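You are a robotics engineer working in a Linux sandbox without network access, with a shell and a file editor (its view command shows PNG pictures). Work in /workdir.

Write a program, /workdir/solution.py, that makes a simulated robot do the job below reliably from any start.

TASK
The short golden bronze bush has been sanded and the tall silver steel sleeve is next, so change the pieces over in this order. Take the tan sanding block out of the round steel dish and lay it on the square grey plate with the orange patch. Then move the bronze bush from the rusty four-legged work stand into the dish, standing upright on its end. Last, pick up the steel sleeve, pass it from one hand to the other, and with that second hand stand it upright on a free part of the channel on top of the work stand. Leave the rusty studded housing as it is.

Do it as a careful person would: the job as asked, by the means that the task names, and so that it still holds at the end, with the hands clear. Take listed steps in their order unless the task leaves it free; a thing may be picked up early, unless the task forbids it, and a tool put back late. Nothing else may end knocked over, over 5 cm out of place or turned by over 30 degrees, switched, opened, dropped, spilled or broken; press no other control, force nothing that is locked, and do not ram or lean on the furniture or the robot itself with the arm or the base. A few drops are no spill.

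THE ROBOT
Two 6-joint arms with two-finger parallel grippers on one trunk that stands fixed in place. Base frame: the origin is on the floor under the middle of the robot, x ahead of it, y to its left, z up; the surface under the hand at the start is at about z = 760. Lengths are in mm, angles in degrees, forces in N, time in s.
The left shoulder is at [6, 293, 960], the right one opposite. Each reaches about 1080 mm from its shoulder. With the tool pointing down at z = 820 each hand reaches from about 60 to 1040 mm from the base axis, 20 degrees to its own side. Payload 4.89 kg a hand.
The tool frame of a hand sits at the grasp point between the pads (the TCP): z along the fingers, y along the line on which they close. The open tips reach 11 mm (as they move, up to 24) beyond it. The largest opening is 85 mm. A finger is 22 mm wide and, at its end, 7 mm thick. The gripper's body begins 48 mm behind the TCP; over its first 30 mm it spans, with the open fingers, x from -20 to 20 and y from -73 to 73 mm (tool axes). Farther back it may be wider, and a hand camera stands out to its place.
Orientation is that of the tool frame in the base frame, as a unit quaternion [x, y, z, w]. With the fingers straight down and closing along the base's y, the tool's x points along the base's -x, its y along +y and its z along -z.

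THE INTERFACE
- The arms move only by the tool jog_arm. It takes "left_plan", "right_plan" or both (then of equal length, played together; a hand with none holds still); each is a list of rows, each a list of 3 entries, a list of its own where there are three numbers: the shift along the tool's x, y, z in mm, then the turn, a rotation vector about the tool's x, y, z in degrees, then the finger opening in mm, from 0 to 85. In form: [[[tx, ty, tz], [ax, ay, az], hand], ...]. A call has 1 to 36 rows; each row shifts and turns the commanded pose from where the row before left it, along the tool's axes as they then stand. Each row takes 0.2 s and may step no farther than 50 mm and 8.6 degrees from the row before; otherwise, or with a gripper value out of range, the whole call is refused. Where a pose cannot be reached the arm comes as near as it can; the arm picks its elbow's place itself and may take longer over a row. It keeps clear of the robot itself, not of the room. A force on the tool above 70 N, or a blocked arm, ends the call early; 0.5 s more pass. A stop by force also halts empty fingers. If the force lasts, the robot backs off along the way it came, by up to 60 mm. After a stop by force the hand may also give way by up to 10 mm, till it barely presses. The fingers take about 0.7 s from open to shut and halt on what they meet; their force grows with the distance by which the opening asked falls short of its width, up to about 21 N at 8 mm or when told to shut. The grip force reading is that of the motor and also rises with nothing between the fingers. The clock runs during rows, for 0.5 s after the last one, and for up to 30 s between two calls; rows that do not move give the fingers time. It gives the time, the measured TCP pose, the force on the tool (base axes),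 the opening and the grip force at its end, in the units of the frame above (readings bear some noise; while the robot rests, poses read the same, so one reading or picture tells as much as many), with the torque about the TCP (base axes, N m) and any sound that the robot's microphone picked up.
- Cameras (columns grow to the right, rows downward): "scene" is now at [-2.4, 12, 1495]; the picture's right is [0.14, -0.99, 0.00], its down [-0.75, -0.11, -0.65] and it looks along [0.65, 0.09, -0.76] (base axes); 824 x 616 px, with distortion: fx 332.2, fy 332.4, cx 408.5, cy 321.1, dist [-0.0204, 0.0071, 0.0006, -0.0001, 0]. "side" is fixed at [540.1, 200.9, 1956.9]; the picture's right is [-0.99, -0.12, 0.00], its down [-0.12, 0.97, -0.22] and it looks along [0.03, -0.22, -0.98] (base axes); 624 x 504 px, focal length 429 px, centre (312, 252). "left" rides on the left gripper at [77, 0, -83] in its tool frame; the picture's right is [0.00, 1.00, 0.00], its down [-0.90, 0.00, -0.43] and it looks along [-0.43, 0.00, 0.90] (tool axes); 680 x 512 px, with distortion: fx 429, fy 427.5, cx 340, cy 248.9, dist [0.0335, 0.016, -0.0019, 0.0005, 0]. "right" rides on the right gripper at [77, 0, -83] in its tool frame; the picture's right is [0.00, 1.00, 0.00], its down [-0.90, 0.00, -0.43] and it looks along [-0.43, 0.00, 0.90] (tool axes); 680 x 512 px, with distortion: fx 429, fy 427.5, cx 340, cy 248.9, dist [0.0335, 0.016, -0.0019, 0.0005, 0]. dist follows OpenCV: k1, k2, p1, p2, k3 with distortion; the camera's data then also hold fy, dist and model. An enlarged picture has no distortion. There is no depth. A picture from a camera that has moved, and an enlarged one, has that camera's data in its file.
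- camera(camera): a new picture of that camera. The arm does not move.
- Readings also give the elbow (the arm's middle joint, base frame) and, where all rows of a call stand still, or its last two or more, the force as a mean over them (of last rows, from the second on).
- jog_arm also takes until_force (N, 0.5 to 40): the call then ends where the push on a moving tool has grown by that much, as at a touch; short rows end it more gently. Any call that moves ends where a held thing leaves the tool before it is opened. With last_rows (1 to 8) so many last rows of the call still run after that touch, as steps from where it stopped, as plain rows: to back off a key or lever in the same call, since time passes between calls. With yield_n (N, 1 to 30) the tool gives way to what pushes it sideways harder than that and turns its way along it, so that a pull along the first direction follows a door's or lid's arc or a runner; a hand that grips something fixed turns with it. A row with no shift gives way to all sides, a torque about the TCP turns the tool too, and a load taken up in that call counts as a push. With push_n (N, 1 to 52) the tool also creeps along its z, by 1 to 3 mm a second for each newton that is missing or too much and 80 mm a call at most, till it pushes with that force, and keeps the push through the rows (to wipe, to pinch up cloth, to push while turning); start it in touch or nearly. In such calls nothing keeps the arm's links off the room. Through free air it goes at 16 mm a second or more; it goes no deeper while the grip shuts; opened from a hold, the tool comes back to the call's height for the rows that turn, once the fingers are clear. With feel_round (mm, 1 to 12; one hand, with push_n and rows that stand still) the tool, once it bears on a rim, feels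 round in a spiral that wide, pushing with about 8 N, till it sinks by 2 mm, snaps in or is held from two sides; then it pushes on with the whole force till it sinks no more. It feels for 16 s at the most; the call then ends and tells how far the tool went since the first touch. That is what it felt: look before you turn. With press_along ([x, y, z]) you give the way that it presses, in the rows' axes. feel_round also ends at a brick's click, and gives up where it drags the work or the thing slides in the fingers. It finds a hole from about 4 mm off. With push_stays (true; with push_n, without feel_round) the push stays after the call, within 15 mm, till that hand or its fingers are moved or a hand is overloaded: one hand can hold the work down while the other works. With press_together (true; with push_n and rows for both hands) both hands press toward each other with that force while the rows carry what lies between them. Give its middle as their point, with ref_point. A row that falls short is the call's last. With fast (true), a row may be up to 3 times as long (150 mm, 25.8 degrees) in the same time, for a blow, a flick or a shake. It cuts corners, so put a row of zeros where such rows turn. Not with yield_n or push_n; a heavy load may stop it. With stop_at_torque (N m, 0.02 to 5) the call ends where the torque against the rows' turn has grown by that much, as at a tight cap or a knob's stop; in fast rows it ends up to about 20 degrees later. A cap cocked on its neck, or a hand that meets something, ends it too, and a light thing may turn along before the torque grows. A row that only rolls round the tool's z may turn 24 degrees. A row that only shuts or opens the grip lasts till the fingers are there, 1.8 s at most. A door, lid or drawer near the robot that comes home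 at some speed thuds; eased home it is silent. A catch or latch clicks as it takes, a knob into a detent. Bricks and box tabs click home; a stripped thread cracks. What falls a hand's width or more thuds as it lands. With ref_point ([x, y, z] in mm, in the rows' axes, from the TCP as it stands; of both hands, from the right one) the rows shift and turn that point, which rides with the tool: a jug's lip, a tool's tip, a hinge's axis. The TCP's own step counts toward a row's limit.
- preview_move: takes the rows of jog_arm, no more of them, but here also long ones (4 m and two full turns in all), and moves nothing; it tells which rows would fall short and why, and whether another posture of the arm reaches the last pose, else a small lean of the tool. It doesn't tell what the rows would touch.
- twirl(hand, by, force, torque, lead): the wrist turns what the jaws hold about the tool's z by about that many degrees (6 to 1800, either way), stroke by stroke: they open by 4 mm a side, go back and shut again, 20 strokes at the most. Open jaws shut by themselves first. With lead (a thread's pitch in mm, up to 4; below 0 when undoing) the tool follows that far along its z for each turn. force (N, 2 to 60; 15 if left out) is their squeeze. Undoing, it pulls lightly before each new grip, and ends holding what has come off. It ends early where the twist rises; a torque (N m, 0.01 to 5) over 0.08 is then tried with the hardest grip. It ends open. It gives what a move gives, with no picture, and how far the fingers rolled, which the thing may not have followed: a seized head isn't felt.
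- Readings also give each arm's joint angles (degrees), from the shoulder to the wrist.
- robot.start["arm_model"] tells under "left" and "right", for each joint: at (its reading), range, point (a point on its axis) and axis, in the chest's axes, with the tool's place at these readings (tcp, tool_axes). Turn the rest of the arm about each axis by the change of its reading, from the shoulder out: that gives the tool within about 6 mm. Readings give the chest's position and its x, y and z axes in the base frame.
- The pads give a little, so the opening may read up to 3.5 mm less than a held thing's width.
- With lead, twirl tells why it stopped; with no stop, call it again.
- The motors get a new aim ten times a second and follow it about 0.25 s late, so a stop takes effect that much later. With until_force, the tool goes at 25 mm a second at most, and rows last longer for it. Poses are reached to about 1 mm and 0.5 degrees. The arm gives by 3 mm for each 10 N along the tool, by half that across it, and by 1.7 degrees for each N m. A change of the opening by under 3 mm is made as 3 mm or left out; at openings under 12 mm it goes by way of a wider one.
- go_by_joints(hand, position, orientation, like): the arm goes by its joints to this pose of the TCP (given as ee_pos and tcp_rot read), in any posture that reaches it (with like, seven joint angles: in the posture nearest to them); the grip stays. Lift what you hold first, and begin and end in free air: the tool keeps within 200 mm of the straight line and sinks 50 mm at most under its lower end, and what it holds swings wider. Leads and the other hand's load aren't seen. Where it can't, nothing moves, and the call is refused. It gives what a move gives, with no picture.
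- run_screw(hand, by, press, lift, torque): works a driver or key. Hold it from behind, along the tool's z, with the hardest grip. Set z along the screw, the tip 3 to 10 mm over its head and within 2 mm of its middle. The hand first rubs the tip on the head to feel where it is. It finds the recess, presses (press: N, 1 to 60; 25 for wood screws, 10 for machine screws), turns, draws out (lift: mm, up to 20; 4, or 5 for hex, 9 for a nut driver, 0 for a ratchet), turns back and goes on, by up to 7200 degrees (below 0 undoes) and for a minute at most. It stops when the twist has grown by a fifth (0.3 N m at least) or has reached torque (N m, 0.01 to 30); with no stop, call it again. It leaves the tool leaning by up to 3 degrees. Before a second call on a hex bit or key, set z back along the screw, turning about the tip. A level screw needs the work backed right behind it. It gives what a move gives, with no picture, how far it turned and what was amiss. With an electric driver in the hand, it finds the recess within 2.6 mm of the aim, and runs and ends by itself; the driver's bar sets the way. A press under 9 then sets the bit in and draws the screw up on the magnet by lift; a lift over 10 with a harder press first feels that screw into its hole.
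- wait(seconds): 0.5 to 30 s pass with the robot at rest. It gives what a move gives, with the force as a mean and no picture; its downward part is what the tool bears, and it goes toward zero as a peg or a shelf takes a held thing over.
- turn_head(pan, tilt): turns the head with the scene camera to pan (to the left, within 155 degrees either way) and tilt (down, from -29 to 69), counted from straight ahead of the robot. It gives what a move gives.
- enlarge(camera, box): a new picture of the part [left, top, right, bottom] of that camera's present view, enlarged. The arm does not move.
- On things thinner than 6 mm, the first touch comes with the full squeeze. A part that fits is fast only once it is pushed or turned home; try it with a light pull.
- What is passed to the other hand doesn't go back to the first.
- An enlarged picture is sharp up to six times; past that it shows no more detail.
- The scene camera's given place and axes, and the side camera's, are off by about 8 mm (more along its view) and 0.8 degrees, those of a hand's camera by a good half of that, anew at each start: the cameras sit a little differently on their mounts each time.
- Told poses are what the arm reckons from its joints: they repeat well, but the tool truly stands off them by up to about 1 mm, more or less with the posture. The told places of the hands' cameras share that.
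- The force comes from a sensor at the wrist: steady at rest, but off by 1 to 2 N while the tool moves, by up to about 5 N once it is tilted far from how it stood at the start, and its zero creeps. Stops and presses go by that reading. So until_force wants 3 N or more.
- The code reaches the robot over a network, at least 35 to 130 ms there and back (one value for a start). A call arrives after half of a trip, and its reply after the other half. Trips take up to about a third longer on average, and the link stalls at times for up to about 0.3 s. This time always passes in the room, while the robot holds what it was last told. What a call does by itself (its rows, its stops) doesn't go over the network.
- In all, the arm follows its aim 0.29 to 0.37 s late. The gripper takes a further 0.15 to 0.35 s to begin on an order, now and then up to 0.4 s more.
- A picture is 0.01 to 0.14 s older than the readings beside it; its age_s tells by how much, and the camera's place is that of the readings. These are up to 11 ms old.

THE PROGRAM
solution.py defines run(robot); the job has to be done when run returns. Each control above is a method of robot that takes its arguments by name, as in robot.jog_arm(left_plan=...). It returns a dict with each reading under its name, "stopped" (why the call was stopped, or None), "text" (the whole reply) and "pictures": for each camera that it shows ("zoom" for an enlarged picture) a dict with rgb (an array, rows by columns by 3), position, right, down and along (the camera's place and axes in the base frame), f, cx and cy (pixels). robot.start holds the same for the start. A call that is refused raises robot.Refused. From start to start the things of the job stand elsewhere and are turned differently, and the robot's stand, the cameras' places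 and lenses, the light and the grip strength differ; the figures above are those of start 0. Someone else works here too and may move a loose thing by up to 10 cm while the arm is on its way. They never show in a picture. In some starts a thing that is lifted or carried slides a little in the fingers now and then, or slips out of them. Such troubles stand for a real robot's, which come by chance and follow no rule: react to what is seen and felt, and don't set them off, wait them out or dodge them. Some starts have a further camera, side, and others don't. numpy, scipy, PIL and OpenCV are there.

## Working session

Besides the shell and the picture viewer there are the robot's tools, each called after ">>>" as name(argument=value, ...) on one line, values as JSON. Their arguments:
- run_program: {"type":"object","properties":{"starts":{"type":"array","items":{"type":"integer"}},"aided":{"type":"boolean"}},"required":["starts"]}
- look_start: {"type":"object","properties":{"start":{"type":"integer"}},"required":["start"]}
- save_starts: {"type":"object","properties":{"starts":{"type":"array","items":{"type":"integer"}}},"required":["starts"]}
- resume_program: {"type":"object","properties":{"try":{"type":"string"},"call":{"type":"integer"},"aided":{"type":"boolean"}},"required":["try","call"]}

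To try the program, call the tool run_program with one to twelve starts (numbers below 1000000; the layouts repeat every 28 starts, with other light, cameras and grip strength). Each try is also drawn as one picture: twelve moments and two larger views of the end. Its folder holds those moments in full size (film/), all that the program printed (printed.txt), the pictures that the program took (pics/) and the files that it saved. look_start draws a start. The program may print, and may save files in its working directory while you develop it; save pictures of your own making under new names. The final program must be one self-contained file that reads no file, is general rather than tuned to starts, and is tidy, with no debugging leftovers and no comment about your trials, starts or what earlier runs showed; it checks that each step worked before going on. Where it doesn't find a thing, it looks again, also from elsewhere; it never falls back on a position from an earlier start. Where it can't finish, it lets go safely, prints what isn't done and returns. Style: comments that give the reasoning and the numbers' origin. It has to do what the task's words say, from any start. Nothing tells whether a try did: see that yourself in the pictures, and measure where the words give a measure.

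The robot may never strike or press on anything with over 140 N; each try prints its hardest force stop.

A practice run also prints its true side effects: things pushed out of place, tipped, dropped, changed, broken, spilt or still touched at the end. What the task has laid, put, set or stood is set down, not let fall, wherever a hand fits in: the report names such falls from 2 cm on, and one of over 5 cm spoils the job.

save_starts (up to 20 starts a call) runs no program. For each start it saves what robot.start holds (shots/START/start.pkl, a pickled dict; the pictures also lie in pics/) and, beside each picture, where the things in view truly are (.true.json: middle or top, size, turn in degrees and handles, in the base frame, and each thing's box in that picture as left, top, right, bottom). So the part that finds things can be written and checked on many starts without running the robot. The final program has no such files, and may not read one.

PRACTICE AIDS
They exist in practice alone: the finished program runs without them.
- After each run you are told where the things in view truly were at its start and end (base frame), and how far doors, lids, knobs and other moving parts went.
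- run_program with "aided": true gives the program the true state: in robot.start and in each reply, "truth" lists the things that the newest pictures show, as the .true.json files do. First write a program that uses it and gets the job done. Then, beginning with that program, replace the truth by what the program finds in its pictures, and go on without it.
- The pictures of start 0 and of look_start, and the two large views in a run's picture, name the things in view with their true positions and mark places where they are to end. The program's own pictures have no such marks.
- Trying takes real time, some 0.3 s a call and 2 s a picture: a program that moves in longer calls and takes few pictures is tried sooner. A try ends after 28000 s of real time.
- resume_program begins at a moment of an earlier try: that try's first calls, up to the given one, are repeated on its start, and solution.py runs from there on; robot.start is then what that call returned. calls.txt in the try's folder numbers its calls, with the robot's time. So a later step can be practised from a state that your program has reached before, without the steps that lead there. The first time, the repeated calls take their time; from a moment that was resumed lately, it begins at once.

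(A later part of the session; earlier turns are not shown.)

```bash
cd /workdir && wc -l src/*.py && cat src/a_head.py src/b_view.py src/c_shapes.py
```

```text
   62 src/a_head.py
  175 src/b_view.py
  234 src/c_shapes.py
  168 src/d_arm.py
  292 src/e_room.py
  571 src/f_job.py
 1502 total
"""Changes the work pieces over: sanding block to the plate, bush to the dish, sleeve to the stand.

The program first surveys the bench. That calibrates the cameras against each other, maps the
clutter, and finds the things of the job by fitting their outlines to the pictures. Each grip and
each route is then chosen for its clearance in that model. A thing is watched until the fingers
close on it, carried low, set down by touch and looked at again. Whatever has been moved, has
slipped or doesn't rest as it should is searched for and fetched anew.

Lengths are in mm, angles in degrees, forces in N. A pose of a hand is (x, y, z, heading, tilt):
the fingers lean by `tilt` from straight down toward `heading` and close along a level line.
"""
import copy
import itertools
from collections import namedtuple

import cv2
import numpy as np
from scipy import ndimage
from scipy.optimize import least_squares, minimize
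from scipy.spatial.distance import cdist
from scipy.spatial.transform import Rotation

EAST, NORTH, UP = np.eye(3)
BENCH = 760.0                          # the height of the bench top, from the robot's data
AREA = (280.0, -760.0, 1160.0, 680.0)  # x and y from, x and y to: all that the hands can reach
WIDEST = 85.0                          # the grippers' largest opening
UPRIGHT = 6                            # a smaller lean is the error of a fit: no tube can rest so

# A score is the share of an outline that lies on edges. Shade and weak contrast can hide half of a
# true outline, and a stray edge can cover a third of a false one. SURE lies between the two; FAIR
# is enough for a thing that is just where it was expected.
SURE, FAIR = 0.36, 0.27


class Setback(Exception):
    """A try went wrong in a way that a new look and another try can mend."""


class Stuck(Exception):
    """The job can't be finished."""


def unit(v):
    return v / np.maximum(np.linalg.norm(v, axis=-1, keepdims=True), 1e-9)


def wrapped(angle):
    return (angle + 180) % 360 - 180


def bearing(v):
    return np.degrees(np.arctan2(v[..., 1], v[..., 0]))


def turned(yaw, pitch=0.0, roll=0.0):
    return Rotation.from_euler("ZYX", [yaw, pitch, roll], degrees=True).as_matrix()


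def square(reach, step):
    """Level shifts on a grid, up to `reach` either way."""
    ticks = np.arange(step / 2 - reach, reach, step)
    return np.array([(x, y, 0.0) for x in ticks for y in ticks])


# ---------------------------------------------------------------------------------- pictures

class View:
    """An undistorted picture, and its camera's place as corrected by the mount's error."""

    def __init__(self, picture, mount):
        self.matrix = np.array([[picture["f"], 0, picture["cx"] - 0.5],
                                [0, picture.get("fy", picture["f"]), picture["cy"] - 0.5],
                                [0, 0, 1.0]])
        rgb = np.ascontiguousarray(picture["rgb"], np.uint8)
        free = np.ones(rgb.shape[:2], np.uint8)
        if picture.get("dist") is not None:
            rgb, free = (cv2.undistort(image, self.matrix, np.array(picture["dist"], float))
                         for image in (rgb, free))
        self.told = (np.array(picture["position"], float),
                     np.array([picture[key] for key in ("right", "down", "along")], float).T)
        self.correct(mount)
        self.free = cv2.erode(free, np.ones((5, 5), np.uint8), borderValue=0)
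        # In logarithms, contrast and hue don't depend on the exposure; 12 quiets the dark grain.
        self.log = np.log(rgb.astype(np.float32) + 12)
        self.edge_maps = {}

    def correct(self, mount):
        """`mount` is the camera's shift and turn from its told place, in its own axes."""
        position, axes = self.told
        self.position = position + axes @ mount[:3]
        self.axes = axes @ Rotation.from_rotvec(mount[3:], degrees=True).as_matrix()

    def without(self, balls):
        """A copy in which the pixels of these balls (x, y, z, radius) count as unseen."""
        view = copy.copy(self)
        view.free, view.edge_maps = self.free.copy(), {}
        for ball in balls:
            (u, v), depth = self.project(ball[:3])
            if depth > ball[3] + 10 and max(abs(u), abs(v)) < 5000:
                radius = 1.15 * self.matrix[0, 0] * ball[3] / depth + 5  # with room for the model's error
                cv2.circle(view.free, (int(u), int(v)), int(radius), 0, -1)
        return view

    def project(self, points):
        q = (points - self.position) @ (self.axes @ self.matrix.T)
        return q[..., :2] / np.maximum(q[..., 2:], 1.0), q[..., 2]

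    def on_bench(self, pixels):
        rays = np.c_[pixels, np.ones(len(pixels))] @ np.linalg.inv(self.matrix).T @ self.axes.T
        return self.position + rays * ((BENCH - self.position[2]) / rays[:, 2:])

    def flatten(self, image, z, cell):
        """The image as it falls on the level z over AREA: columns along x, rows along y."""
        corner = np.array([AREA[0], AREA[1], z]) - self.position
        warp = self.matrix @ self.axes.T @ np.c_[cell * EAST, cell * NORTH, corner]
        size = int((AREA[2] - AREA[0]) / cell), int((AREA[3] - AREA[1]) / cell)
        return cv2.warpPerspective(image, warp, size, flags=cv2.INTER_LINEAR | cv2.WARP_INVERSE_MAP)

    def texture(self):
        """The fine pattern at even contrast, which the arms' soft shadows leave unchanged."""
        grey = self.log.mean(axis=2)
        band = cv2.GaussianBlur(grey, (0, 0), 1.1) - cv2.GaussianBlur(grey, (0, 0), 4.5)
        return band / np.sqrt(cv2.GaussianBlur(band * band, (0, 0), 4.5) + 0.004 ** 2) * self.free

    def edges(self, level):
        """For the picture halved `level` times: edge direction (2), visibility and warmth.

        The direction is that of the doubled angle, so that dark-to-light and light-to-dark count
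        alike and plain grain cancels out. Its length is about 1 on the crest of any clear edge.
        Warmth is log(red / blue).
        """
        if level not in self.edge_maps:
            image, free = self.log, self.free.astype(np.float32)
            for _ in range(level):
                image, free = cv2.pyrDown(image), cv2.pyrDown(free)
            image = cv2.GaussianBlur(image, (0, 0), 0.7)
            gx, gy = (cv2.Sobel(image, -1, k, 1 - k, scale=1 / 8) for k in (1, 0))
            xx, xy, yy = ((a * b).mean(axis=2) for a, b in ((gx, gx), (gx, gy), (gy, gy)))
            scale = free / (cv2.dilate(xx + yy, np.ones((3, 3))) + 0.025 ** 2)
            doubled = cv2.GaussianBlur(np.dstack([(xx - yy) * scale, 2 * xy * scale]), (0, 0), 0.8)
            self.edge_maps[level] = np.dstack([1.4 * doubled, free, image[..., 0] - image[..., 2]])
        return self.edge_maps[level]

    def evidence(self, thing, shifts, grain):
        """For each shift of the thing, the shares of its outline that lie on edges and that are in
        sight, and of its skin that have the right hue and are in sight. `grain` is the tolerance."""
        eye = thing.local(self.position)
        outline, skin = thing.shape.outline(eye), thing.shape.skin(eye)
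        n = len(outline)
        points = thing.placed(np.vstack([outline[:, :3], skin[:, :3]]))
        pixels, depth = self.project(points + shifts[:, None])
        pixels[depth < 30] = -99
        middle = np.array(self.free.shape[::-1]) / 2
        if thing.shape.edge_on(eye) or not (np.abs(pixels - middle) < middle).all(axis=2).any():
            return np.zeros((4, len(shifts)))
        onward = thing.placed(outline[:, :3] + outline[:, 3:])
        along = self.project(onward)[0] - self.project(points[:n])[0]
        length = np.minimum(np.linalg.norm(along, axis=1), 60)
        normal = 2 * np.arctan2(along[:, 0], -along[:, 1])
        crests = grain * self.matrix[0, 0] / np.linalg.norm(eye) / 2.8  # each is 2.8 px wide at any level
        level = int(np.clip(np.ceil(np.log2(crests)), 0, 3))
        spots = (pixels / 2 ** level).astype(np.float32)
        a, b, seen, warmth = cv2.split(cv2.remap(self.edges(level), spots, None, cv2.INTER_LINEAR))
        on_edge = a[:, :n] @ (length * np.cos(normal)) + b[:, :n] @ (length * np.sin(normal))
        in_sight = seen[:, :n] @ length
        whole = np.maximum(in_sight, min(length.sum(), 500) + 1e-6)  # from near by, 500 px are plenty
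        off_hue = np.maximum(skin[:, 3] - warmth[:, n:], warmth[:, n:] - skin[:, 4])
        return np.array([on_edge / whole, in_sight / whole,
                         (np.clip(1 - off_hue / 0.1, 0, 1) * seen[:, n:]).mean(axis=1),
                         seen[:, n:].mean(axis=1)])


def bench_matches(views):
    """Pixels of the same patches of bench, for each pair of views."""
    cell, half, reach = 1.5, 16, 22  # patches of 48 mm; uncalibrated views disagree by under 33 mm
    maps = [(v.flatten(v.texture(), BENCH, cell), v.flatten(v.free, BENCH, cell)) for v in views]
    edge, matches = half + reach, []
    for i, j in itertools.combinations(range(len(views)), 2):
        if np.linalg.norm(views[i].told[0] - views[j].told[0]) < 20:
            continue
        both = cv2.erode(maps[i][1] & maps[j][1], np.ones((2 * half + 9,) * 2, np.uint8))
        pairs = []
        for r, c in edge + 2 * half * np.argwhere(both[edge:-edge:2 * half, edge:-edge:2 * half]):
            s = cv2.matchTemplate(maps[j][0][r - edge:r + edge, c - edge:c + edge],
                                  maps[i][0][r - half:r + half, c - half:c + half], cv2.TM_CCOEFF_NORMED)
            _, best, _, (u, v) = cv2.minMaxLoc(s)
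            if best > 0.5 and 0 < min(u, v) and max(u, v) < 2 * reach:
                shift = [k - reach + (a - b) / (2 * (a + b - 2 * best) - 1e-9)  # a parabola's top
                         for k, a, b in ((u, s[v, u - 1], s[v, u + 1]), (v, s[v - 1, u], s[v + 1, u]))]
                pairs.append([(c, r), np.add((c, r), shift)])
        if pairs:
            spots = np.insert(np.array(pairs) * cell + AREA[:2], 2, BENCH, axis=2)
            matches.append((i, j, views[i].project(spots[:, 0])[0], views[j].project(spots[:, 1])[0]))
    return matches


def calibrate(views, cameras):
    """Finds the mount errors with which all views agree on the bench, and corrects the views.

    Returns the errors by camera, and how many patches then agree within a millimetre.
    """
    names = sorted(set(cameras))
    # The robot's data give 8 mm and 0.8 degrees for the head, a good half of that for a hand.
    spread = np.concatenate([np.repeat([8, 0.8], 3) * (1 if name == "scene" else 0.55) for name in names])
    x = np.zeros(len(spread))

    def misfit(x):
        for view, name in zip(views, cameras):
            view.correct(x.reshape(-1, 6)[names.index(name)])
        gaps = [(views[i].on_bench(a) - views[j].on_bench(b))[:, :2].ravel() for i, j, a, b in matches]
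        return np.concatenate([x / spread] + gaps)

    for scales in ((6.0, 2.0), (1.0, 0.5)):  # ever less heed to patches that lie above the bench
        matches = bench_matches(views)
        for scale in scales:
            x = least_squares(misfit, x, loss="cauchy", f_scale=scale, x_scale=spread).x
        gaps = misfit(x)[len(x):].reshape(-1, 2)
    return dict(zip(names, x.reshape(-1, 6))), int((np.linalg.norm(gaps, axis=1) < 1).sum())


def height_map(views, cell):
    """The height over the bench at which the views' textures agree best; NaN where they never do."""
    window = (7, 7)
    textures = [np.dstack([view.texture(), view.free.astype(np.float32)]) for view in views]
    best, heights = 0.3, np.nan  # a correlation must beat chance by 0.3
    for height in np.arange(0, 200, 4.0):
        total = power = count = 0
        for view, texture in zip(views, textures):
            flat, seen = cv2.split(view.flatten(texture, BENCH + height, cell))
            total, power, count = total + flat, power + flat * flat, count + seen
        count, power = cv2.erode(count, np.ones(window)), cv2.blur(power, window)
        products = cv2.blur(total * total, window) - power  # summed over all pairs of views
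        agree = products / np.maximum((count - 1) * (power + 0.05 * count), 1e-3)
        chance = 0.55 / np.sqrt(np.maximum(count * (count - 1) / 2, 1))
        agree = np.where(count > 1.9, agree - chance, 0)
        heights, best = np.where(agree > best, height, heights), np.maximum(best, agree)
    return heights


# ------------------------------------------------------------------------------------ things
# An outline is a list of points with the step to the next one. A skin is a list of points with
# the range of warmth to be seen there. A solid is a function that gives the distance from it.

def line(a, b, n):
    a, b = np.array(a, float), np.array(b, float)
    return np.c_[a + np.outer((np.arange(n) + 0.5) / n, b - a), np.tile((b - a) / n, (n, 1))]


def arc(radius, z, n, middle=0.0, half=np.pi, centre=(0, 0)):
    angle = middle + half * ((2 * np.arange(n) + 1) / n - 1)
    c, s, step = np.cos(angle), np.sin(angle), 2 * half * radius / n
    return np.c_[centre[0] + radius * c, centre[1] + radius * s, np.full(n, z),
                 -step * s, step * c, np.zeros(n)]


def rectangle(x, y, z, corner=0):
    return np.vstack([line((s * x, corner - y, z), (s * x, y - corner, z), 10) for s in (-1, 1)]
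                     + [line((corner - x, s * y, z), (x - corner, s * y, z), 10) for s in (-1, 1)])


def painted(points, warmth):
    return np.c_[points[:, :3], np.tile(warmth, (len(points), 1))]


def box(*ranges):
    middle, half = np.mean(ranges, axis=1), np.ptp(ranges, axis=1) / 2

    def distance(points):
        out = np.abs(points - middle) - half
        return np.linalg.norm(np.maximum(out, 0), axis=1) + np.minimum(out.max(axis=1), 0)
    return distance


def ring(radii, heights):
    section = box(radii, heights)
    return lambda points: section(np.c_[np.hypot(points[:, 0], points[:, 1]), points[:, 2]])


class Shape:
    """A thing's looks and bulk. `bound` is a radius round it, `balls` fill one that is carried."""

    def __init__(self, name, bound, solids, edges=None, hues=None, balls=None):
        self.name, self.bound, self.solids = name, bound, solids
        self.edges, self.hues, self.balls = edges, hues, balls

    def outline(self, eye):
        return self.edges

    def skin(self, eye):
        return self.hues

    def edge_on(self, eye):
        """The block's outline is its top face; from low down that is a line, and fits any line."""
        return self is BLOCK and eye[2] < 0.35 * np.linalg.norm(eye)


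class Tube(Shape):
    """A tube round the z axis; its outline depends on where it is seen from."""

    def __init__(self, name, radius, bore, length, side_hue, rim_hue):
        self.radius, self.bore, self.end = radius, bore, length / 2
        self.side_hue, self.rim_hue = side_hue, rim_hue
        balls = [(*p[:3], 9) for z in np.linspace(9 - self.end, self.end - 9, int(length / 25) + 1)
                 for p in arc(radius - 9, z, 6)]
        super().__init__(name, np.hypot(radius, self.end), [ring((bore, radius), (-self.end, self.end))],
                         balls=np.array(balls))

    def outline(self, eye):
        near, facing = np.copysign(self.end, eye[2]), np.arctan2(eye[1], eye[0])
        half = np.arccos(self.radius / max(np.hypot(eye[0], eye[1]), self.radius))
        parts = [arc(self.radius, -near, 8, facing, half)]
        if abs(eye[2]) > self.end:
            parts += [arc(self.radius, near, 20), arc(self.bore, near, 16)]
        else:
            parts += [arc(self.radius, near, 12, facing, half)]
        for angle in (facing - half, facing + half):
            flank = self.radius * np.cos(angle), self.radius * np.sin(angle)
            parts.append(line((*flank, -near), (*flank, near), int(self.end / 5) + 3))
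        return np.vstack(parts)

    def skin(self, eye):
        near, facing = np.copysign(self.end, eye[2]), np.arctan2(eye[1], eye[0])
        parts = [painted(arc(self.radius, k * near, 3, facing, 1.2), self.side_hue) for k in (-0.6, 0, 0.6)]
        if abs(eye[2]) > self.end + 0.3 * np.hypot(eye[0], eye[1]):
            parts.append(painted(arc((self.radius + self.bore) / 2, near, 8), self.rim_hue))
        return np.vstack(parts)


# The sizes and hues are measured on the parts themselves. The bench's warmth is 0.3 to 0.45.
BRONZE, RUST, STEEL, CORK = (0.7, 1.7), (0.5, 1.7), (-0.2, 0.36), (0.35, 0.8)
BUSH = Tube("bronze bush", 24.5, 20, 50, side_hue=BRONZE, rim_hue=(0.45, 1.6))
SLEEVE = Tube("steel sleeve", 20, 10, 170, side_hue=(-0.2, 0.55), rim_hue=STEEL)  # mirrors the bench
BLOCK = Shape(
    "sanding block", 65, [box((-55, 55), (-31, 31), (-15, 15))],
    edges=rectangle(54.5, 30.5, 14, 4), hues=painted(rectangle(42, 20, 15)[::3], CORK),
    balls=np.array(list(itertools.product(np.linspace(-45, 45, 6), (-21, 0, 21), (-5, 5), [10]))))

# The plate, the dish and the stand have their origin in the middle of the face that bears things.
PLATE_TOP, DISH_FLOOR, CHANNEL_FLOOR = BENCH + 14, BENCH + 14, BENCH + 205
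PLATE = Shape(
    "grey plate", 97, [box((-68, 68), (-68, 68), (-14, 0))],
    edges=np.vstack([rectangle(68, 68, 0, 12)]
                    + [arc(4, 0, 8, centre=hole) for hole in itertools.product((-55.5, 55.5), repeat=2)]),
    hues=np.vstack([painted(arc(60, 0, 12), (-0.2, 0.24)), painted(arc(15, 0, 6), RUST)]))
DISH = Shape(
    "steel dish", 83, [ring((-66, 66), (-14, 0)), ring((63, 71), (-8, 14)), ring((69, 77), (12, 29))],
    edges=arc(75, 28, 48), hues=painted(arc(62, 16, 16), STEEL))

# The stand's x runs across the channel, from its low wall to its high one.
CHANNEL_END = 127
STAND = Shape(
    "work stand", 300,
    [box((-56, -45), (-128, 128), (-5, 44)), box((-55, 55), (-128, 128), (-5, 0)),  # low wall, floor
     box((51, 60), (-128, 128), (-5, 28)), box((56, 68), (-128, 128), (25, 61)),    # high wall
     box((-119, 152), (-145, 138), (-33, -5))]                                      # frame, then legs
    + [box(x, y, (-205, -5)) for x in ((-119, -88), (121, 152)) for y in ((-145, -113), (107, 138))],
    edges=np.vstack([
        line((-116, -140, -6), (-117, 137, -6), 16), line((-116, -100, -32), (-117, 100, -32), 12),  # frame
        line((-89, -110, -5), (-89, 110, -5), 14), line((-118, 137, -7), (152, 139, -6), 16),
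        line((-118, -144, -4), (-50, -144, -4), 5),
        line((-49, -126, 43), (-49, 127, 43), 16), line((-55, -126, -5), (-56, 127, -5), 16),  # low wall
        line((-55, 127, -5), (-49, 127, 43), 4), line((-55, -128, -5), (-47, -126, 43), 4),
        line((63, 20, 60), (64, 128, 60), 8), line((53, 128, 0), (62, 128, 58), 4),  # high wall
        line((-118, 134, -35), (-115, 134, -205), 10), line((-118, 107, -35), (-116, 107, -205), 10),  # legs
        line((-114, -141, -35), (-114, -141, -205), 10)]),
    hues=painted(np.vstack([line((-52, -110, 20), (-52, 110, 20), 8),
                            line((-103, -120, -5), (-103, 120, -5), 8)]), RUST))

# The housing has its origin in its top flange; the second solid covers the studs. It is wider than
# the channel and lies aslant on one wall, with its top off the middle.
HOUSING_TOP, HOUSING_OFF, HOUSING_LEAN = 72, 16, 24
HOUSING = Shape(
    "studded housing", 80, [ring((-55, 55), (-54, 1)), ring((-44, 44), (0, 22))],
    edges=np.vstack([arc(52, 0, 40)] + [arc(52, z, 20, np.pi, 1.4) for z in (-9, -44)]),
    hues=painted(arc(45, 0, 12), (0.3, 1.7)))


class Thing:
    """A shape in a place, with the score that the pictures gave it there."""

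    def __init__(self, shape, centre, axes, score=0.0):
        self.shape, self.centre, self.axes, self.score = shape, np.array(centre, float), axes, score

    def local(self, points):
        return (points - self.centre) @ self.axes

    def placed(self, points):
        return self.centre + points @ self.axes.T

    def shifted(self, shift, score=0.0):
        return Thing(self.shape, self.centre + shift, self.axes, score)

    def lean(self):
        """The angle from upright, whichever end is up."""
        return np.degrees(np.arccos(min(1.0, abs(self.axes[2, 2]))))

    def succeeding(self, last):
        """A tube that was `last` elsewhere, with z toward the end that was its top. The ends look
        alike, but one that has toppled has its top away from where it stood."""
        if self.lean() < 60:
            top = UP
        else:
            top = self.centre - last.centre if last.lean() < 60 else last.axes[:, 2]
        sign = np.copysign(1, top @ self.axes[:, 2])
        return Thing(self.shape, self.centre, self.axes * (1, sign, sign), self.score)

    def balls(self):
        return np.c_[self.placed(self.shape.balls[:, :3]), self.shape.balls[:, 3]]

    def foot(self):
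        """The height of a carried shape's lowest point."""
        rise = np.abs(self.axes[2])
        if isinstance(self.shape, Tube):
            return self.centre[2] - self.shape.end * rise[2] - self.shape.radius * np.hypot(*rise[:2])
        return self.centre[2] - rise @ (self.shape.balls[-1, :3] + self.shape.balls[-1, 3])

    def resting(self, spot):
        """The thing as it is turned, with its foot on that spot."""
        return self.shifted(spot - (*self.centre[:2], self.foot()))

    def distance(self, points):
        """From each point to the thing; beyond 120 mm a lower bound will do."""
        local = self.local(points)
        result = np.sqrt(np.einsum("ij,ij->i", local, local)) - self.shape.bound
        near = result < 120
        result[near] = np.min([solid(local[near]) for solid in self.shape.solids], axis=0)
        return result

    def in_sight(self, views):
        return sum(view.evidence(self, np.zeros((1, 3)), 3.0)[1, 0] for view in views)

    def scores(self, views, grain, shifts=np.zeros((1, 3)), doubt=0.05):
        """For each shift, the share of the outline on edges. It is lessened by wrong hues, by
        `doubt` where few views show the thing, and where no view shows half of it."""
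        evidence = np.reshape([view.evidence(self, shifts, grain) for view in views], (-1, 4, len(shifts)))
        on_edge, outline, on_hue, skin = evidence.sum(axis=0)
        enough = np.minimum(2 * (evidence[:, 1].max(axis=0, initial=0) + doubt), 1)
        return enough * on_edge / (outline + doubt) * (0.25 + 0.75 * (on_hue + 0.05) / (skin + 0.05))


def search(views, seeds, shifts, grain, keep=1):
    """The best distinct places among all shifts of all seeds."""
    hits = []
    for seed in seeds:
        scores = seed.scores(views, grain, shifts, doubt=0.4)
        hits.append(seed.shifted(shifts[scores.argmax()], scores.max()))
    kept = []
    for hit in sorted(hits, key=lambda hit: -hit.score):
        if len(kept) < keep and all(np.linalg.norm(hit.centre - other.centre) > 15
                                    or np.abs(hit.axes - other.axes).max() > 0.4 for other in kept):
            kept.append(hit)
    return kept


def fit(views, thing, slides=(EAST, NORTH), spins=(), grains=(3.0, 1.0)):
    """Refines a place, by shifts along `slides` and turns about `spins`, from coarse to fine."""
    slides, spins = np.reshape(slides, (-1, 3)), np.reshape(spins, (-1, 3))

    def moved(x):
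        turn = Rotation.from_rotvec(x[len(slides):] @ spins / thing.shape.bound)  # x is mm at its edge
        return Thing(thing.shape, thing.centre + x[:len(slides)] @ slides, turn.as_matrix() @ thing.axes)

    x = np.zeros(len(slides) + len(spins))
    corners = np.vstack([np.eye(len(x)), np.full(len(x), -1 / len(x))])
    for grain in grains:
        x = minimize(lambda x: -moved(x).scores(views, grain)[0], x, method="Nelder-Mead",
                     options=dict(initial_simplex=x + 0.7 * grain * corners, xatol=grain / 8, fatol=1,
                                  maxfev=50 * len(x))).x
    best = moved(x)
    best.score = best.scores(views, 2.0)[0]
    return best
```

```bash
cd /workdir && cat -n src/f_job.py
```

```text
     1	
     2	
     3	# ----------------------------------------------------------------------------------- the job
     4	
     5	# Out of the head's sight of the bench, and well above all that stands on it.
     6	PARKED = {"left": (450, 420, 1230, 0, 0), "right": (400, -300, 1230, 0, 0)}
     7	# Views from 550 mm up that overlap three deep; the headings differ so that a camera's shift can
     8	# be told from its turn. They are given for the left hand and mirrored for the right.
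     9	SURVEY = [(540, 340, 1200, 40, -20), (710, 330, 1190, 0, -5), (670, 130, 1190, -45, -15), (520, 140, 1200, -90, -25)]
    10	# The sleeve weighs 12 N and hangs straight when held above its middle. The giver takes it 31 mm
    11	# under its top and carries it so low that it would still be between the pads if it slid down to the
    12	# bench. The taker comes in flatter, 51 mm lower.
    13	GIVER_HEIGHT, GIVER_TILT, GIVER_CRUISE = 54, 45, BENCH + 22
    14	TAKER_HEIGHT, TAKER_TILT, TAKER_DROP = 8, 70, 51
    15	# The bush is held where the fingers just clear the channel's low wall.
    16	BUSH_HEIGHT, BUSH_TILT, BLOCK_TILT = 11, 35, -15
    17	STEPS = {BLOCK: "lay the sanding block on the grey plate", BUSH: "stand the bronze bush in the dish",
    18	         SLEEVE: "pass the steel sleeve from hand to hand and stand it on the channel"}
    19	
    20	
    21	def attitudes(shape, tier):
    22	    """How a thing may be turned: as it should stand (tier 0), fallen over (1) or aslant (2).
    23	    The turns are spaced so that its ends move by about 8 mm from one to the next."""
    24	    if shape is STAND:  # its low wall faces the robot
    25	        return [[turned(yaw) for yaw in range(-45, 46, 3)], [], []][tier]
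    26	    if shape is PLATE:
    27	        return [[turned(yaw) for yaw in range(0, 90, 6)], [], []][tier]
    28	    if shape is DISH:
    29	        return [[np.eye(3)], [], []][tier]
    30	    step = 15 if shape is BUSH else 6
    31	    if shape is BLOCK:
    32	        return [[turned(yaw) for yaw in range(0, 180, step)], [],
    33	                [turned(yaw, *lean) for yaw in range(0, 360, 9) for lean in ((12, 0), (24, 0), (0, 15), (0, 30))]][tier]
    34	    return [[np.eye(3)], [turned(yaw, 90) for yaw in range(0, 180, step)],
    35	            [turned(yaw, lean) for lean in (20, 35, 50, 65, 78) for yaw in range(0, 360, step + 3)]][tier]
    36	
    37	
    38	class Job:
    39	    def __init__(self, robot):
    40	        self.robot, self.readings = robot, dict(robot.start)
    41	        self.left, self.right = self.arms = [Arm(robot, self.readings, name) for name in ("left", "right")]
    42	        self.room = Room(self.arms)
    43	        self.things = self.room.things
    44	        self.mounts = {camera: np.zeros(6) for camera in ("left", "right", "scene")}
    45	        self.grips = {}         # by arm, the grip that it holds with
    46	        self.set_down = set()   # what has been set down by hand and not been lifted since
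    47	        self.missed = {}        # by shape, where a hand came for it in vain
    48	        self.setbacks = 0       # how many tries have failed since the last grasp
    49	        self.passed = False     # the left hand has had the sleeve from the right
    50	        self.surveyed, self.overview = False, None
    51	
    52	    # Looking
    53	
    54	    def view(self, camera, reply, key):
    55	        self.readings.update(reply)
    56	        return View(reply["pictures"][key], self.mounts[camera]).without(np.vstack([arm.body() for arm in self.arms]))
    57	
    58	    def hand_view(self, arm):
    59	        return self.view(arm.name, self.robot.camera(camera=arm.name), arm.name)
    60	
    61	    def head_view(self, centre, reach):
    62	        """The head's picture, enlarged to `reach` mm round a point."""
    63	        pixel, depth = self.overview.project(np.array(centre, float))
    64	        size = np.array(self.overview.free.shape[::-1])
    65	        half = size / size[1] * np.clip(reach * self.overview.matrix[0, 0] / depth, size[1] / 12, size[1] / 2)
    66	        middle = np.clip(pixel, half, size - half)
    67	        box = [int(round(edge)) for edge in np.r_[middle - half, middle + half]]
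    68	        return self.view("scene", self.robot.enlarge(camera="scene", box=box), "zoom")
    69	
    70	    def bench_views(self):
    71	        return [self.head_view((650, y, BENCH + 90), 360) for y in (230, -190)]
    72	
    73	    def survey_views(self):
    74	        """Views of the whole bench from each hand, with the camera's name."""
    75	        for arm in self.arms:
    76	            self.make_way(but=arm)
    77	            for pose in SURVEY:
    78	                self.travel(arm, np.array(pose, float) * (1, arm.side, 1, arm.side, 1))
    79	                yield arm.name, self.hand_view(arm)
    80	        self.make_way()
    81	
    82	    def close_views(self, point, count=3):
    83	        """Views of a point from 300 mm off: steep, and 35 degrees apart where there is room."""
    84	        poses = poses_at(point, CAMERA_AT + 300 * CAMERA_AIM, range(-180, 180, 15), range(-25, 45, 10))
    85	        aims = tool_axes(poses) @ CAMERA_AIM
    86	        rays = np.insert(point - np.linspace(45, 260, 20)[:, None] * aims[:, None], 3, 0, axis=2)
    87	        hidden = self.room.gaps(rays, without=STEPS).min(-1) < 8
    88	        costs = {arm: crowding(self.room.gaps(arm.balls(poses, gripper_balls(WIDEST, WIDEST))) - 30)
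    89	                 + strain(arm, poses) + 40 * hidden + 0.3 * poses[:, 4] + 0.03 * np.abs(poses[:, 3])
    90	                 for arm in self.arms}
    91	        arm = min(costs, key=lambda arm: np.sort(costs[arm])[:10].mean())
    92	        self.make_way(but=arm)
    93	        cost, views = costs[arm], []
    94	        while len(views) < count and cost.min() < BARRED:
    95	            self.travel(arm, poses[cost.argmin()])
    96	            views.append(self.hand_view(arm))
    97	            apart = np.degrees(np.arccos(np.clip(aims @ aims[cost.argmin()], -1, 1)))
    98	            cost = cost + 3 * np.maximum(35 - apart, 0) + BARRED * (apart < 8)
    99	        return views
   100	
   101	    def footings(self, shape, around):
   102	        """Middles of 140 mm tiles on which a thing may rest: everywhere, or just round a point."""
   103	        floor = {STAND: CHANNEL_FLOOR, PLATE: PLATE_TOP, DISH: DISH_FLOOR}.get(shape, BENCH)
   104	        tiles = [(x, y, floor) for x in np.arange(400, 1150, 140) for y in np.arange(-560, 600, 140)]
   105	        if around is not None:
   106	            tiles = [(*around[:2], floor)]
   107	        if shape in STEPS:
   108	            # The block is too long for the dish's floor and sits 4 mm up its wall.
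   109	            borne = [self.things[support].centre + 4 * UP * (shape is BLOCK and support is DISH)
   110	                     for support in (DISH, PLATE) if support in self.things]
   111	            if shape is not BLOCK:  # which never comes near the stand
   112	                borne += [self.things[STAND].placed(shift) for shift in square(140, 140)]
   113	            tiles += [tile for tile in borne if around is None or np.linalg.norm((tile - around)[:2]) < 130]
   114	        return np.array(tiles, float)
   115	
   116	    def guesses(self, views, shape, around=None):
   117	        """The likeliest places of a thing, the best first. Odd attitudes, which are many, are
   118	        tried only while no plainer one convinces, and the oddest only round a point."""
   119	        grain = 7 if shape is STAND else 4 if shape is BUSH else 5
   120	        found = []
   121	        for tier in range(2 if around is None else 3):
   122	            seeds = [Thing(shape, spot, axes) for axes in attitudes(shape, tier) for spot in self.footings(shape, around)]
   123	            if shape in STEPS:
   124	                seeds = [seed.resting(seed.centre) for seed in seeds]
   125	            hits = search(views if shape in STEPS else views[:3], seeds, square(70, grain), grain, keep=8)
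   126	            for hit in (self.settled(views, hit) for hit in hits):
   127	                hit.score -= 0.1 * sum(np.linalg.norm(hit.centre - spot) < 25 for spot in self.missed.get(shape, ()))
   128	                found.append(hit)
   129	            if shape in STEPS:  # it isn't inside the clutter or another thing
   130	                found = [hit for hit in found if self.room.gaps(np.r_[hit.centre, 0][None], without=[shape]).min() > 4]
   131	            if any(hit.score > SURE + 0.12 for hit in found):
   132	                break
   133	        return sorted(found, key=lambda hit: -hit.score)
   134	
   135	    def settled(self, views, thing, grains=(3.0, 1.0)):
   136	        """Refines a place as far as the views allow. One side tells where a thing rests and which
   137	        way it points; only views from two sides tell its height and its lean."""
   138	        round_one = thing.shape is DISH or isinstance(thing.shape, Tube) and thing.lean() < UPRIGHT
   139	        plain = fit(views, thing, spins=() if round_one else [UP], grains=grains)
   140	        sides = [unit(view.position - thing.centre) for view in views if plain.in_sight([view]) > 0.5]
   141	        if thing.shape not in STEPS or plain.score < 0.2 or not any(a @ b < 0.92 for a in sides for b in sides):
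   142	            return plain
   143	        free = fit(views, plain, np.eye(3), plain.axes.T[:3 if thing.shape is BLOCK else 2], (4.0, 2.0, 1.0))
   144	        # The levels that things rest on are at least 14 mm apart.
   145	        slight = abs(free.lean() - plain.lean()) < UPRIGHT and abs(free.centre[2] - plain.centre[2]) < 7
   146	        level = min(plain.lean(), 90 - plain.lean()) < 1
   147	        return plain if slight and level or free.score < plain.score + 0.02 or free.foot() < BENCH - 4 else free
   148	
   149	    def tracked(self, views, thing, rivals=100):
   150	        """The thing, if the views show it about where it is thought to be. One that was moved along
   151	        itself still fits there in part, so no place up to `rivals` away may fit clearly better."""
   152	        near, far = (self.settled(views, search(views, [thing], square(reach, grain), grain)[0], (grain, 0.8))
   153	                     for reach, grain in ((10, 2), (rivals, 4)))
   154	        fitting = [hit for hit in (near, far) if np.linalg.norm(hit.centre - thing.centre) < 15
   155	                   and hit.score > max(FAIR, far.score - 0.1)]
   156	        return fitting[0] if fitting else None
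   157	
   158	    def looks_for(self, last, views):
   159	        """Ever more thorough looks for a thing: views, the point to search round, and the score
   160	        that makes a guess worth a closer look."""
   161	        yield views, None, SURE + 0.1 if len(views) < 3 else FAIR
   162	        if last:
   163	            yield self.close_views(last.centre), last.centre, FAIR
   164	        yield self.bench_views() + [view for _, view in self.survey_views()], None, 0.15
   165	
   166	    def confirmed(self, guess, views):
   167	        """What three close views show round a guess, scored no better than all views bear out."""
   168	        self.things[guess.shape] = guess  # the hand keeps off it while it looks
   169	        close = self.close_views(guess.centre)
   170	        del self.things[guess.shape]
   171	        hits = [hit for hit in self.guesses(close, guess.shape, guess.centre) if hit.in_sight(close) > 2.3]
   172	        for hit in hits:
   173	            hit.score = min(hit.score, hit.scores(close + views, 2.0)[0] + 0.05)
   174	        return hits
   175	
   176	    def find(self, shape, views, last):
   177	        """Finds a thing. In one or two views, other edges can pass for it; so it counts as found
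   178	        only when it fits three views, taken from close by if need be."""
   179	        for views, around, least in self.looks_for(last, views):
   180	            guesses = [guess for guess in self.guesses(views, shape, around) if guess.score > least]
   181	            if last:  # of guesses that fit about as well, the nearer is the likelier
   182	                guesses.sort(key=lambda guess: np.linalg.norm(guess.centre - last.centre) / 3000 - guess.score)
   183	            hits = []
   184	            for k, guess in enumerate(guesses[:5]):
   185	                if all(np.linalg.norm(guess.centre - other.centre) > 40 for other in guesses[:k]):
   186	                    clear = guess.score > SURE + 0.08 and guess.in_sight(views) > 2.5
   187	                    hits += [guess] if clear else self.confirmed(guess, views)
   188	                    if any(hit.score > SURE for hit in hits):
   189	                        return max(hits, key=lambda hit: hit.score)
   190	        if any(hit.score > FAIR for hit in hits):  # half hidden, it seems; the hand checks on its way
   191	            return max(hits, key=lambda hit: hit.score)
   192	        self.set_down.discard(shape)
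   193	        raise Stuck(f"the {shape.name} is nowhere to be seen")
   194	
   195	    def locate(self, shape, views):
   196	        """Finds a thing and notes its place. If that fails, the hands keep off its last place."""
   197	        last = thing = self.things.pop(shape, None)
   198	        try:
   199	            thing = self.find(shape, views, last)
   200	        finally:
   201	            self.things.pop(shape, None)
   202	            if thing:
   203	                self.things[shape] = thing.succeeding(last) if last and isinstance(shape, Tube) else thing
   204	
   205	    def relocate(self, shape, views):
   206	        self.locate(shape, views)
   207	        if shape is STAND:
   208	            self.survey_stand()
   209	        self.make_way()
   210	
   211	    def survey(self):
   212	        """Calibrates the cameras, finds the things and maps the clutter."""
   213	        self.readings.update(self.robot.turn_head(pan=0, tilt=45))  # it stays so, as calibrated
   214	        self.make_way()
   215	        self.overview = self.view("scene", self.robot.camera(camera="scene"), "scene")
   216	        named = [("scene", view) for view in self.bench_views()] + list(self.survey_views())
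   217	        cameras, views = [name for name, _ in named], [view for _, view in named]
   218	        self.mounts, agreeing = calibrate(views, cameras)
   219	        if agreeing < 100:  # ample for 18 unknowns, and more than chance gives
   220	            raise Stuck("the cameras' views of the bench don't agree")
   221	        self.room.map_bench(views)
   222	        for shape in (STAND, DISH, PLATE, SLEEVE):
   223	            self.locate(shape, views)
   224	        block = self.guesses(views, BLOCK, self.things[DISH].centre)
   225	        if block and block[0].score > SURE:
   226	            self.things[BLOCK] = block[0]
   227	        else:
   228	            self.locate(BLOCK, views)
< truncated lines 229-314 >
...            raise Setback(f"the {shape.name} slipped before it was handed over")
   315	                if stage > 50:
   316	                    self.things[shape], spin = seen, seen.axes @ thing.axes.T
   317	                    aim = pose_of(seen.centre + spin @ (pose[:3] - thing.centre), spin @ tool_axes(pose))
   318	                    if abs(wrapped(aim[3] - grip.pose[3])) > 12:
   319	                        raise Setback(f"the {shape.name} is turned another way than it seemed")
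   320	                    pose = aim
   321	            arm.fingers(0)
   322	            if not grip.width - 4 < arm.width() < grip.width + 6:  # the pads give by up to 3.5 mm
   323	                raise Setback(f"the {arm.name} hand got no proper hold of the {shape.name}")
   324	        except Setback:
   325	            self.room.failed.append(pose)
   326	            arm.fingers(grip.opening)
   327	            arm.go(backed(pose, RUN_UP), 10)
   328	            raise
   329	        del self.things[shape]
   330	        arm.load, arm.load_width = grip.load, arm.width()
   331	        self.grips[arm] = grip._replace(pose=pose)
   332	        self.set_down.discard(shape)
   333	        self.missed.pop(shape, None)
   334	        self.setbacks = 0
   335	        if grip.hoist:
   336	            arm.go(raised(pose, grip.hoist), 8)
   337	            self.check_load(arm)
   338	
   339	    def check_load(self, arm):
   340	        """Measures how the load now sits: it may have slid down or swung between the pads.
   341	        Returns the views, with the load left out of them."""
   342	        held, (position, axes) = arm.held(), arm.frame()
   343	        views = [self.hand_view(arm), self.head_view(held.centre, 190)]
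   344	        swings = [Rotation.from_rotvec(angle * axes[:, 1], degrees=True).as_matrix() for angle in range(-32, 33, 4)]
   345	        seeds = [Thing(held.shape, position + swing @ (held.centre - position), swing @ held.axes) for swing in swings]
   346	        shifts = np.array([on * np.cross(axes[:, 1], UP) - down * UP for on in range(-12, 13, 3)
   347	                           for down in range(-9, 80 if held.shape is SLEEVE else 25, 3)])
   348	        seen = fit(views, search(views, seeds, shifts, 3)[0], axes.T[[0, 2]], [axes[:, 1]])
   349	        if seen.score > max(SURE, held.scores(views, 2.0)[0] + 0.05):
   350	            arm.hold(seen)
   351	            self.grips[arm] = self.grips[arm]._replace(load=arm.load)
   352	        return [view.without(arm.held().balls()) for view in views]
   353	
   354	    def place_for(self, shape):
   355	        if shape is BLOCK:
   356	            return Place(PLATE, self.things[PLATE].centre, 28)
   357	        if shape is BUSH:
   358	            return Place(DISH, self.things[DISH].centre, 45)  # 16 mm over the dish's rim
   359	        stand = self.things[STAND]
   360	        housing = stand.local(self.things[HOUSING].centre)[1]
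   361	        side = -np.copysign(1, housing)  # half way from the housing's flank to the farther end
   362	        return Place(STAND, stand.placed(np.array([0, (housing + side * (55 + CHANNEL_END)) / 2, 0])), 40)
   363	
   364	    def plan(self, thing, grips, final=True):
   365	        """The cheapest of these grips, and the place to take the thing to with it: its own, if
   366	        `final`, or else the open bench, where it can be gripped anew."""
   367	        spare = self.room.spare_place(thing)
   368	        detour = 1000 if thing.shape in self.set_down else 50  # not twice running
   369	        places = [(0, self.place_for(thing.shape))] * final + [(detour, spare)]
   370	        places += [(detour + 100, spare._replace(lean=90))] * (thing.shape is not BLOCK)
   371	        plans = [(grip.cost + self.room.setting(grip, place)[0] + surcharge, grip, place)
   372	                 for grip in grips for surcharge, place in places]
   373	        cost, grip, place = min(plans, key=lambda plan: plan[0], default=(BARRED, None, None))
   374	        if cost >= BARRED:
   375	            raise Setback(f"no hand has room to take the {thing.shape.name} and set it down")
   376	        return grip, place
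   377	
   378	    def put(self, arm, place):
   379	        """Carries the load to its place, checks both, and lowers it until it touches."""
   380	        shape = arm.load.shape
   381	        pose = self.room.setting(self.grips[arm], place)[1]
   382	        self.carry(arm, raised(pose, place.hover), min(place.spot[2], PLATE_TOP) + place.hover)
   383	        for height in (10, 0):
   384	            views = self.check_load(arm)
   385	            support = place.support and self.tracked(views, self.things[place.support])
   386	            if place.support and not support:
   387	                self.seek_support(arm, place.support, views)
   388	                raise Setback(f"the {place.support.name} isn't where it was")
   389	            if place.support in (DISH, PLATE):
   390	                place = place._replace(spot=support.centre)
   391	            pose = self.room.poses_for(self.grips[arm], place, [pose[3]])[0]
   392	            if height:
   393	                arm.go(np.r_[pose[:2], max(arm.pose()[2], pose[2] + height), pose[3:]], 8)
   394	                if arm.go(raised(pose, height), 5, until_force=4):
   395	                    break
   396	        touched = arm.go(raised(pose, -12), 2, until_force=4)
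   397	        if not touched or arm.held().foot() > place.spot[2] + 12:
   398	            self.room.failed.append(pose)
   399	            arm.go(raised(arm.pose(), 30), 6)
   400	            raise Setback(f"the {shape.name} didn't come to rest at the right height")
   401	        self.release(arm, place)
   402	
   403	    def seek_support(self, arm, shape, views):
   404	        """Notes the new place of a plate or dish that these views plainly show near by. Otherwise
   405	        the load is set aside, so that both hands are free for a search."""
   406	        near = [hit for hit in self.guesses(views, shape) if hit.score > SURE + 0.1
   407	                and np.linalg.norm(hit.centre - self.things[shape].centre) < 130]
   408	        if near and shape is not STAND:
   409	            self.things[shape] = near[0]
   410	        else:
   411	            self.put_away(arm, final=False)
   412	
   413	    def release(self, arm, place):
   414	        """Opens the hand on a load that rests in its place, and draws back."""
   415	        thing, grip = arm.held(), self.grips.pop(arm)
   416	        flat = turned(bearing(thing.axes[:, 2 if place.lean else 0]), place.lean)
   417	        self.things[thing.shape] = Thing(thing.shape, thing.centre, flat).resting(np.r_[thing.centre[:2], place.spot[2]])
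   418	        self.set_down.add(thing.shape)
   419	        arm.load = None
   420	        arm.fingers(grip.opening)
   421	        arm.go(backed(arm.pose(), 25), 5)
   422	        arm.go(backed(arm.pose(), RUN_UP - 25), 15)
   423	
   424	    def put_away(self, arm, final=True):
   425	        self.put(arm, self.plan(arm.held(), [self.grips[arm]], final)[1])
   426	
   427	    def fetch(self, shape, arms, height, tilt, final=True):
   428	        """Picks a thing up and takes it to its place or, failing that, into the open. `arms` tells
   429	        which hands may do it, and the surcharge for each."""
   430	        thing = self.things[shape]
   431	        grips = [grip._replace(cost=grip.cost + surcharge) for arm, surcharge in arms.items()
   432	                 for grip in self.room.grips(arm, thing, height, tilt)[:60]]
   433	        try:
   434	            grip, _ = self.plan(thing, grips, final)
   435	        except Setback:  # it may have been misjudged
   436	            self.missed.setdefault(shape, []).append(thing.centre)
   437	            self.relocate(shape, self.close_views(thing.centre))
   438	            raise
   439	        self.grasp(grip)
   440	        self.put_away(grip.arm, final)
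   441	
   442	    def hand_over(self):
   443	        """The right hand picks the sleeve up and gives it to the left, which reaches the channel."""
   444	        giver, taker = self.right, self.left
   445	        if giver.load:
   446	            grip = self.grips[giver]
   447	        else:
   448	            sleeve = self.things[SLEEVE]
   449	            grips = self.room.grips(giver, sleeve, GIVER_HEIGHT, GIVER_TILT) if sleeve.lean() < UPRIGHT else []
   450	            grip = min((grip for grip in grips if 35 <= grip.pose[4] <= 55), default=None,
   451	                       key=lambda grip: grip.cost + 0.1 * abs(wrapped(grip.pose[3] - 70)))
   452	            if not grip:  # it lies, or is hemmed in: first stand it up in the open
   453	                return self.fetch(SLEEVE, {giver: 0, taker: 60}, GIVER_HEIGHT, GIVER_TILT, final=False)
   454	        pose = self.room.meeting(grip, taker, TAKER_TILT, TAKER_DROP, self.place_for(SLEEVE).spot)
   455	        if not giver.load:
   456	            self.grasp(grip)
   457	        self.carry(giver, pose, GIVER_CRUISE)
   458	        self.check_load(giver)
   459	        sleeve = self.things[SLEEVE] = giver.held()
   460	        try:
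   461	            height = giver.frame()[0][2] - TAKER_DROP - sleeve.centre[2]
   462	            grips = self.room.grips(taker, sleeve, height, TAKER_TILT) if sleeve.lean() < UPRIGHT else []
   463	            grip = next((grip for grip in grips if grip.pose[4] >= 60), None)
   464	            if grip:
   465	                self.grasp(grip)
   466	        finally:
   467	            self.things.pop(SLEEVE, None)
   468	        if not grip:  # it sits badly in the right hand, which has to take it anew
   469	            return self.put_away(giver, final=False)
   470	        giver.load, self.passed = None, True
   471	        giver.fingers(WIDEST)
   472	        giver.go(backed(giver.pose(), RUN_UP), 15)
   473	        self.park(giver)
   474	        self.check_load(taker)
   475	        self.put_away(taker)
   476	
   477	    def give_up_load(self, arm):
   478	        """Rises clear of a load that has slipped or can't be carried on, and notes it as lying
   479	        straight below. Whatever is still between the fingers first goes down to a touch."""
   480	        thing, arm.load = arm.held(), None
   481	        below = np.arange(max(thing.foot(), BENCH), BENCH - 10, -5.0)
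   482	        column = np.c_[np.tile(thing.centre[:2], (len(below), 1)), below, np.zeros(len(below))]
   483	        floor = max(below[np.argmax(self.room.gaps(column[:, None]).min(-1) < 4)], BENCH)
   484	        self.things[thing.shape] = thing.resting(np.r_[thing.centre[:2], floor])
   485	        if arm.width() > 2:
   486	            arm.go(raised(arm.pose(), floor - thing.foot() - 5), 5, until_force=4)
   487	            arm.fingers(min(arm.width() + 25, WIDEST))
   488	        arm.go(raised(backed(arm.pose(), 40), 60), 10, until_force=10)
   489	
   490	    # The order of work
   491	
   492	    def done(self, shape):
   493	        """Whether a thing was set down by hand and now stands or lies flat, well within its place."""
   494	        if shape not in self.set_down or shape not in self.things or shape is SLEEVE and not self.passed:
   495	            return False
   496	        thing, place = self.things[shape], self.place_for(shape)
   497	        off = thing.resting(place.spot).centre - thing.centre
   498	        return thing.lean() < UPRIGHT and abs(off[2]) < 7 and np.hypot(*off[:2]) < 28
   499	
   500	    def advance(self):
   501	        """Sees how things stand and does the first step that isn't done; False if there is none."""
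   502	        for arm in self.arms:
   503	            if arm.emptied():
   504	                shape = arm.load.shape
   505	                self.give_up_load(arm)
   506	                self.make_way()
   507	                self.relocate(shape, self.bench_views())
   508	        self.make_way()
   509	        holder = next((arm for arm in self.arms if arm.load), None)
   510	        if holder:
   511	            self.check_load(holder)
   512	            if self.setbacks > 2:  # a fresh start, with both hands free to look
   513	                self.put_away(holder, final=False)
   514	                return True
   515	            shape = holder.load.shape
   516	        else:
   517	            self.take_stock()
   518	            shape = next((shape for shape in STEPS if not self.done(shape)), None)
   519	        if shape is SLEEVE and not self.passed and holder is not self.left:
   520	            self.hand_over()
   521	        elif holder:
   522	            self.put_away(holder, final=shape is not SLEEVE or self.passed)
   523	        elif shape is SLEEVE:  # what was passed doesn't go back
   524	            self.fetch(SLEEVE, {self.left: 0}, TAKER_HEIGHT, TAKER_TILT)
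   525	        elif shape is BUSH:
   526	            self.fetch(BUSH, dict.fromkeys(self.arms, 0), BUSH_HEIGHT, BUSH_TILT)
   527	        elif shape is BLOCK:
   528	            self.fetch(BLOCK, dict.fromkeys(self.arms, 0), 0, BLOCK_TILT)
   529	        return shape is not None
   530	
   531	    def work(self):
   532	        for _ in range(30):
   533	            try:
   534	                if not self.surveyed:
   535	                    self.survey()
   536	                if not self.advance():
   537	                    return
   538	            except Setback as setback:
   539	                print(f"Trying again: {setback}.")
   540	                self.setbacks += 1
   541	                if self.setbacks > 7:
   542	                    break
   543	                self.readings.update(self.robot.wait(seconds=3))  # what has fallen comes to rest
   544	        raise Stuck("too many tries went wrong")
   545	
   546	    def leave(self):
   547	        """Sets down on the open bench whatever a hand still holds, and takes both hands clear."""
   548	        for arm in self.arms:
   549	            for last_try in (False, False, True):
   550	                try:
   551	                    if arm.emptied() or arm.load and last_try:
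   552	                        self.give_up_load(arm)
   553	                    if arm.load:
   554	                        self.put_away(arm, final=False)
   555	                    self.park(arm)
   556	                    break
   557	                except (Setback, Stuck, self.robot.Refused) as why:
   558	                    print(f"The {arm.name} hand isn't clear yet: {why}.")
   559	
   560	
   561	def run(robot):
   562	    job = Job(robot)
   563	    try:
   564	        job.work()
   565	        print("Done: the block is on the plate, the bush in the dish and the sleeve on the channel.")
   566	    except (Stuck, Setback, robot.Refused) as why:
   567	        print(f"Can't finish: {why}.")
   568	        for shape, step in STEPS.items():
   569	            if not job.done(shape):
   570	                print(f"Not done: {step}.")
   571	    job.leave()
```

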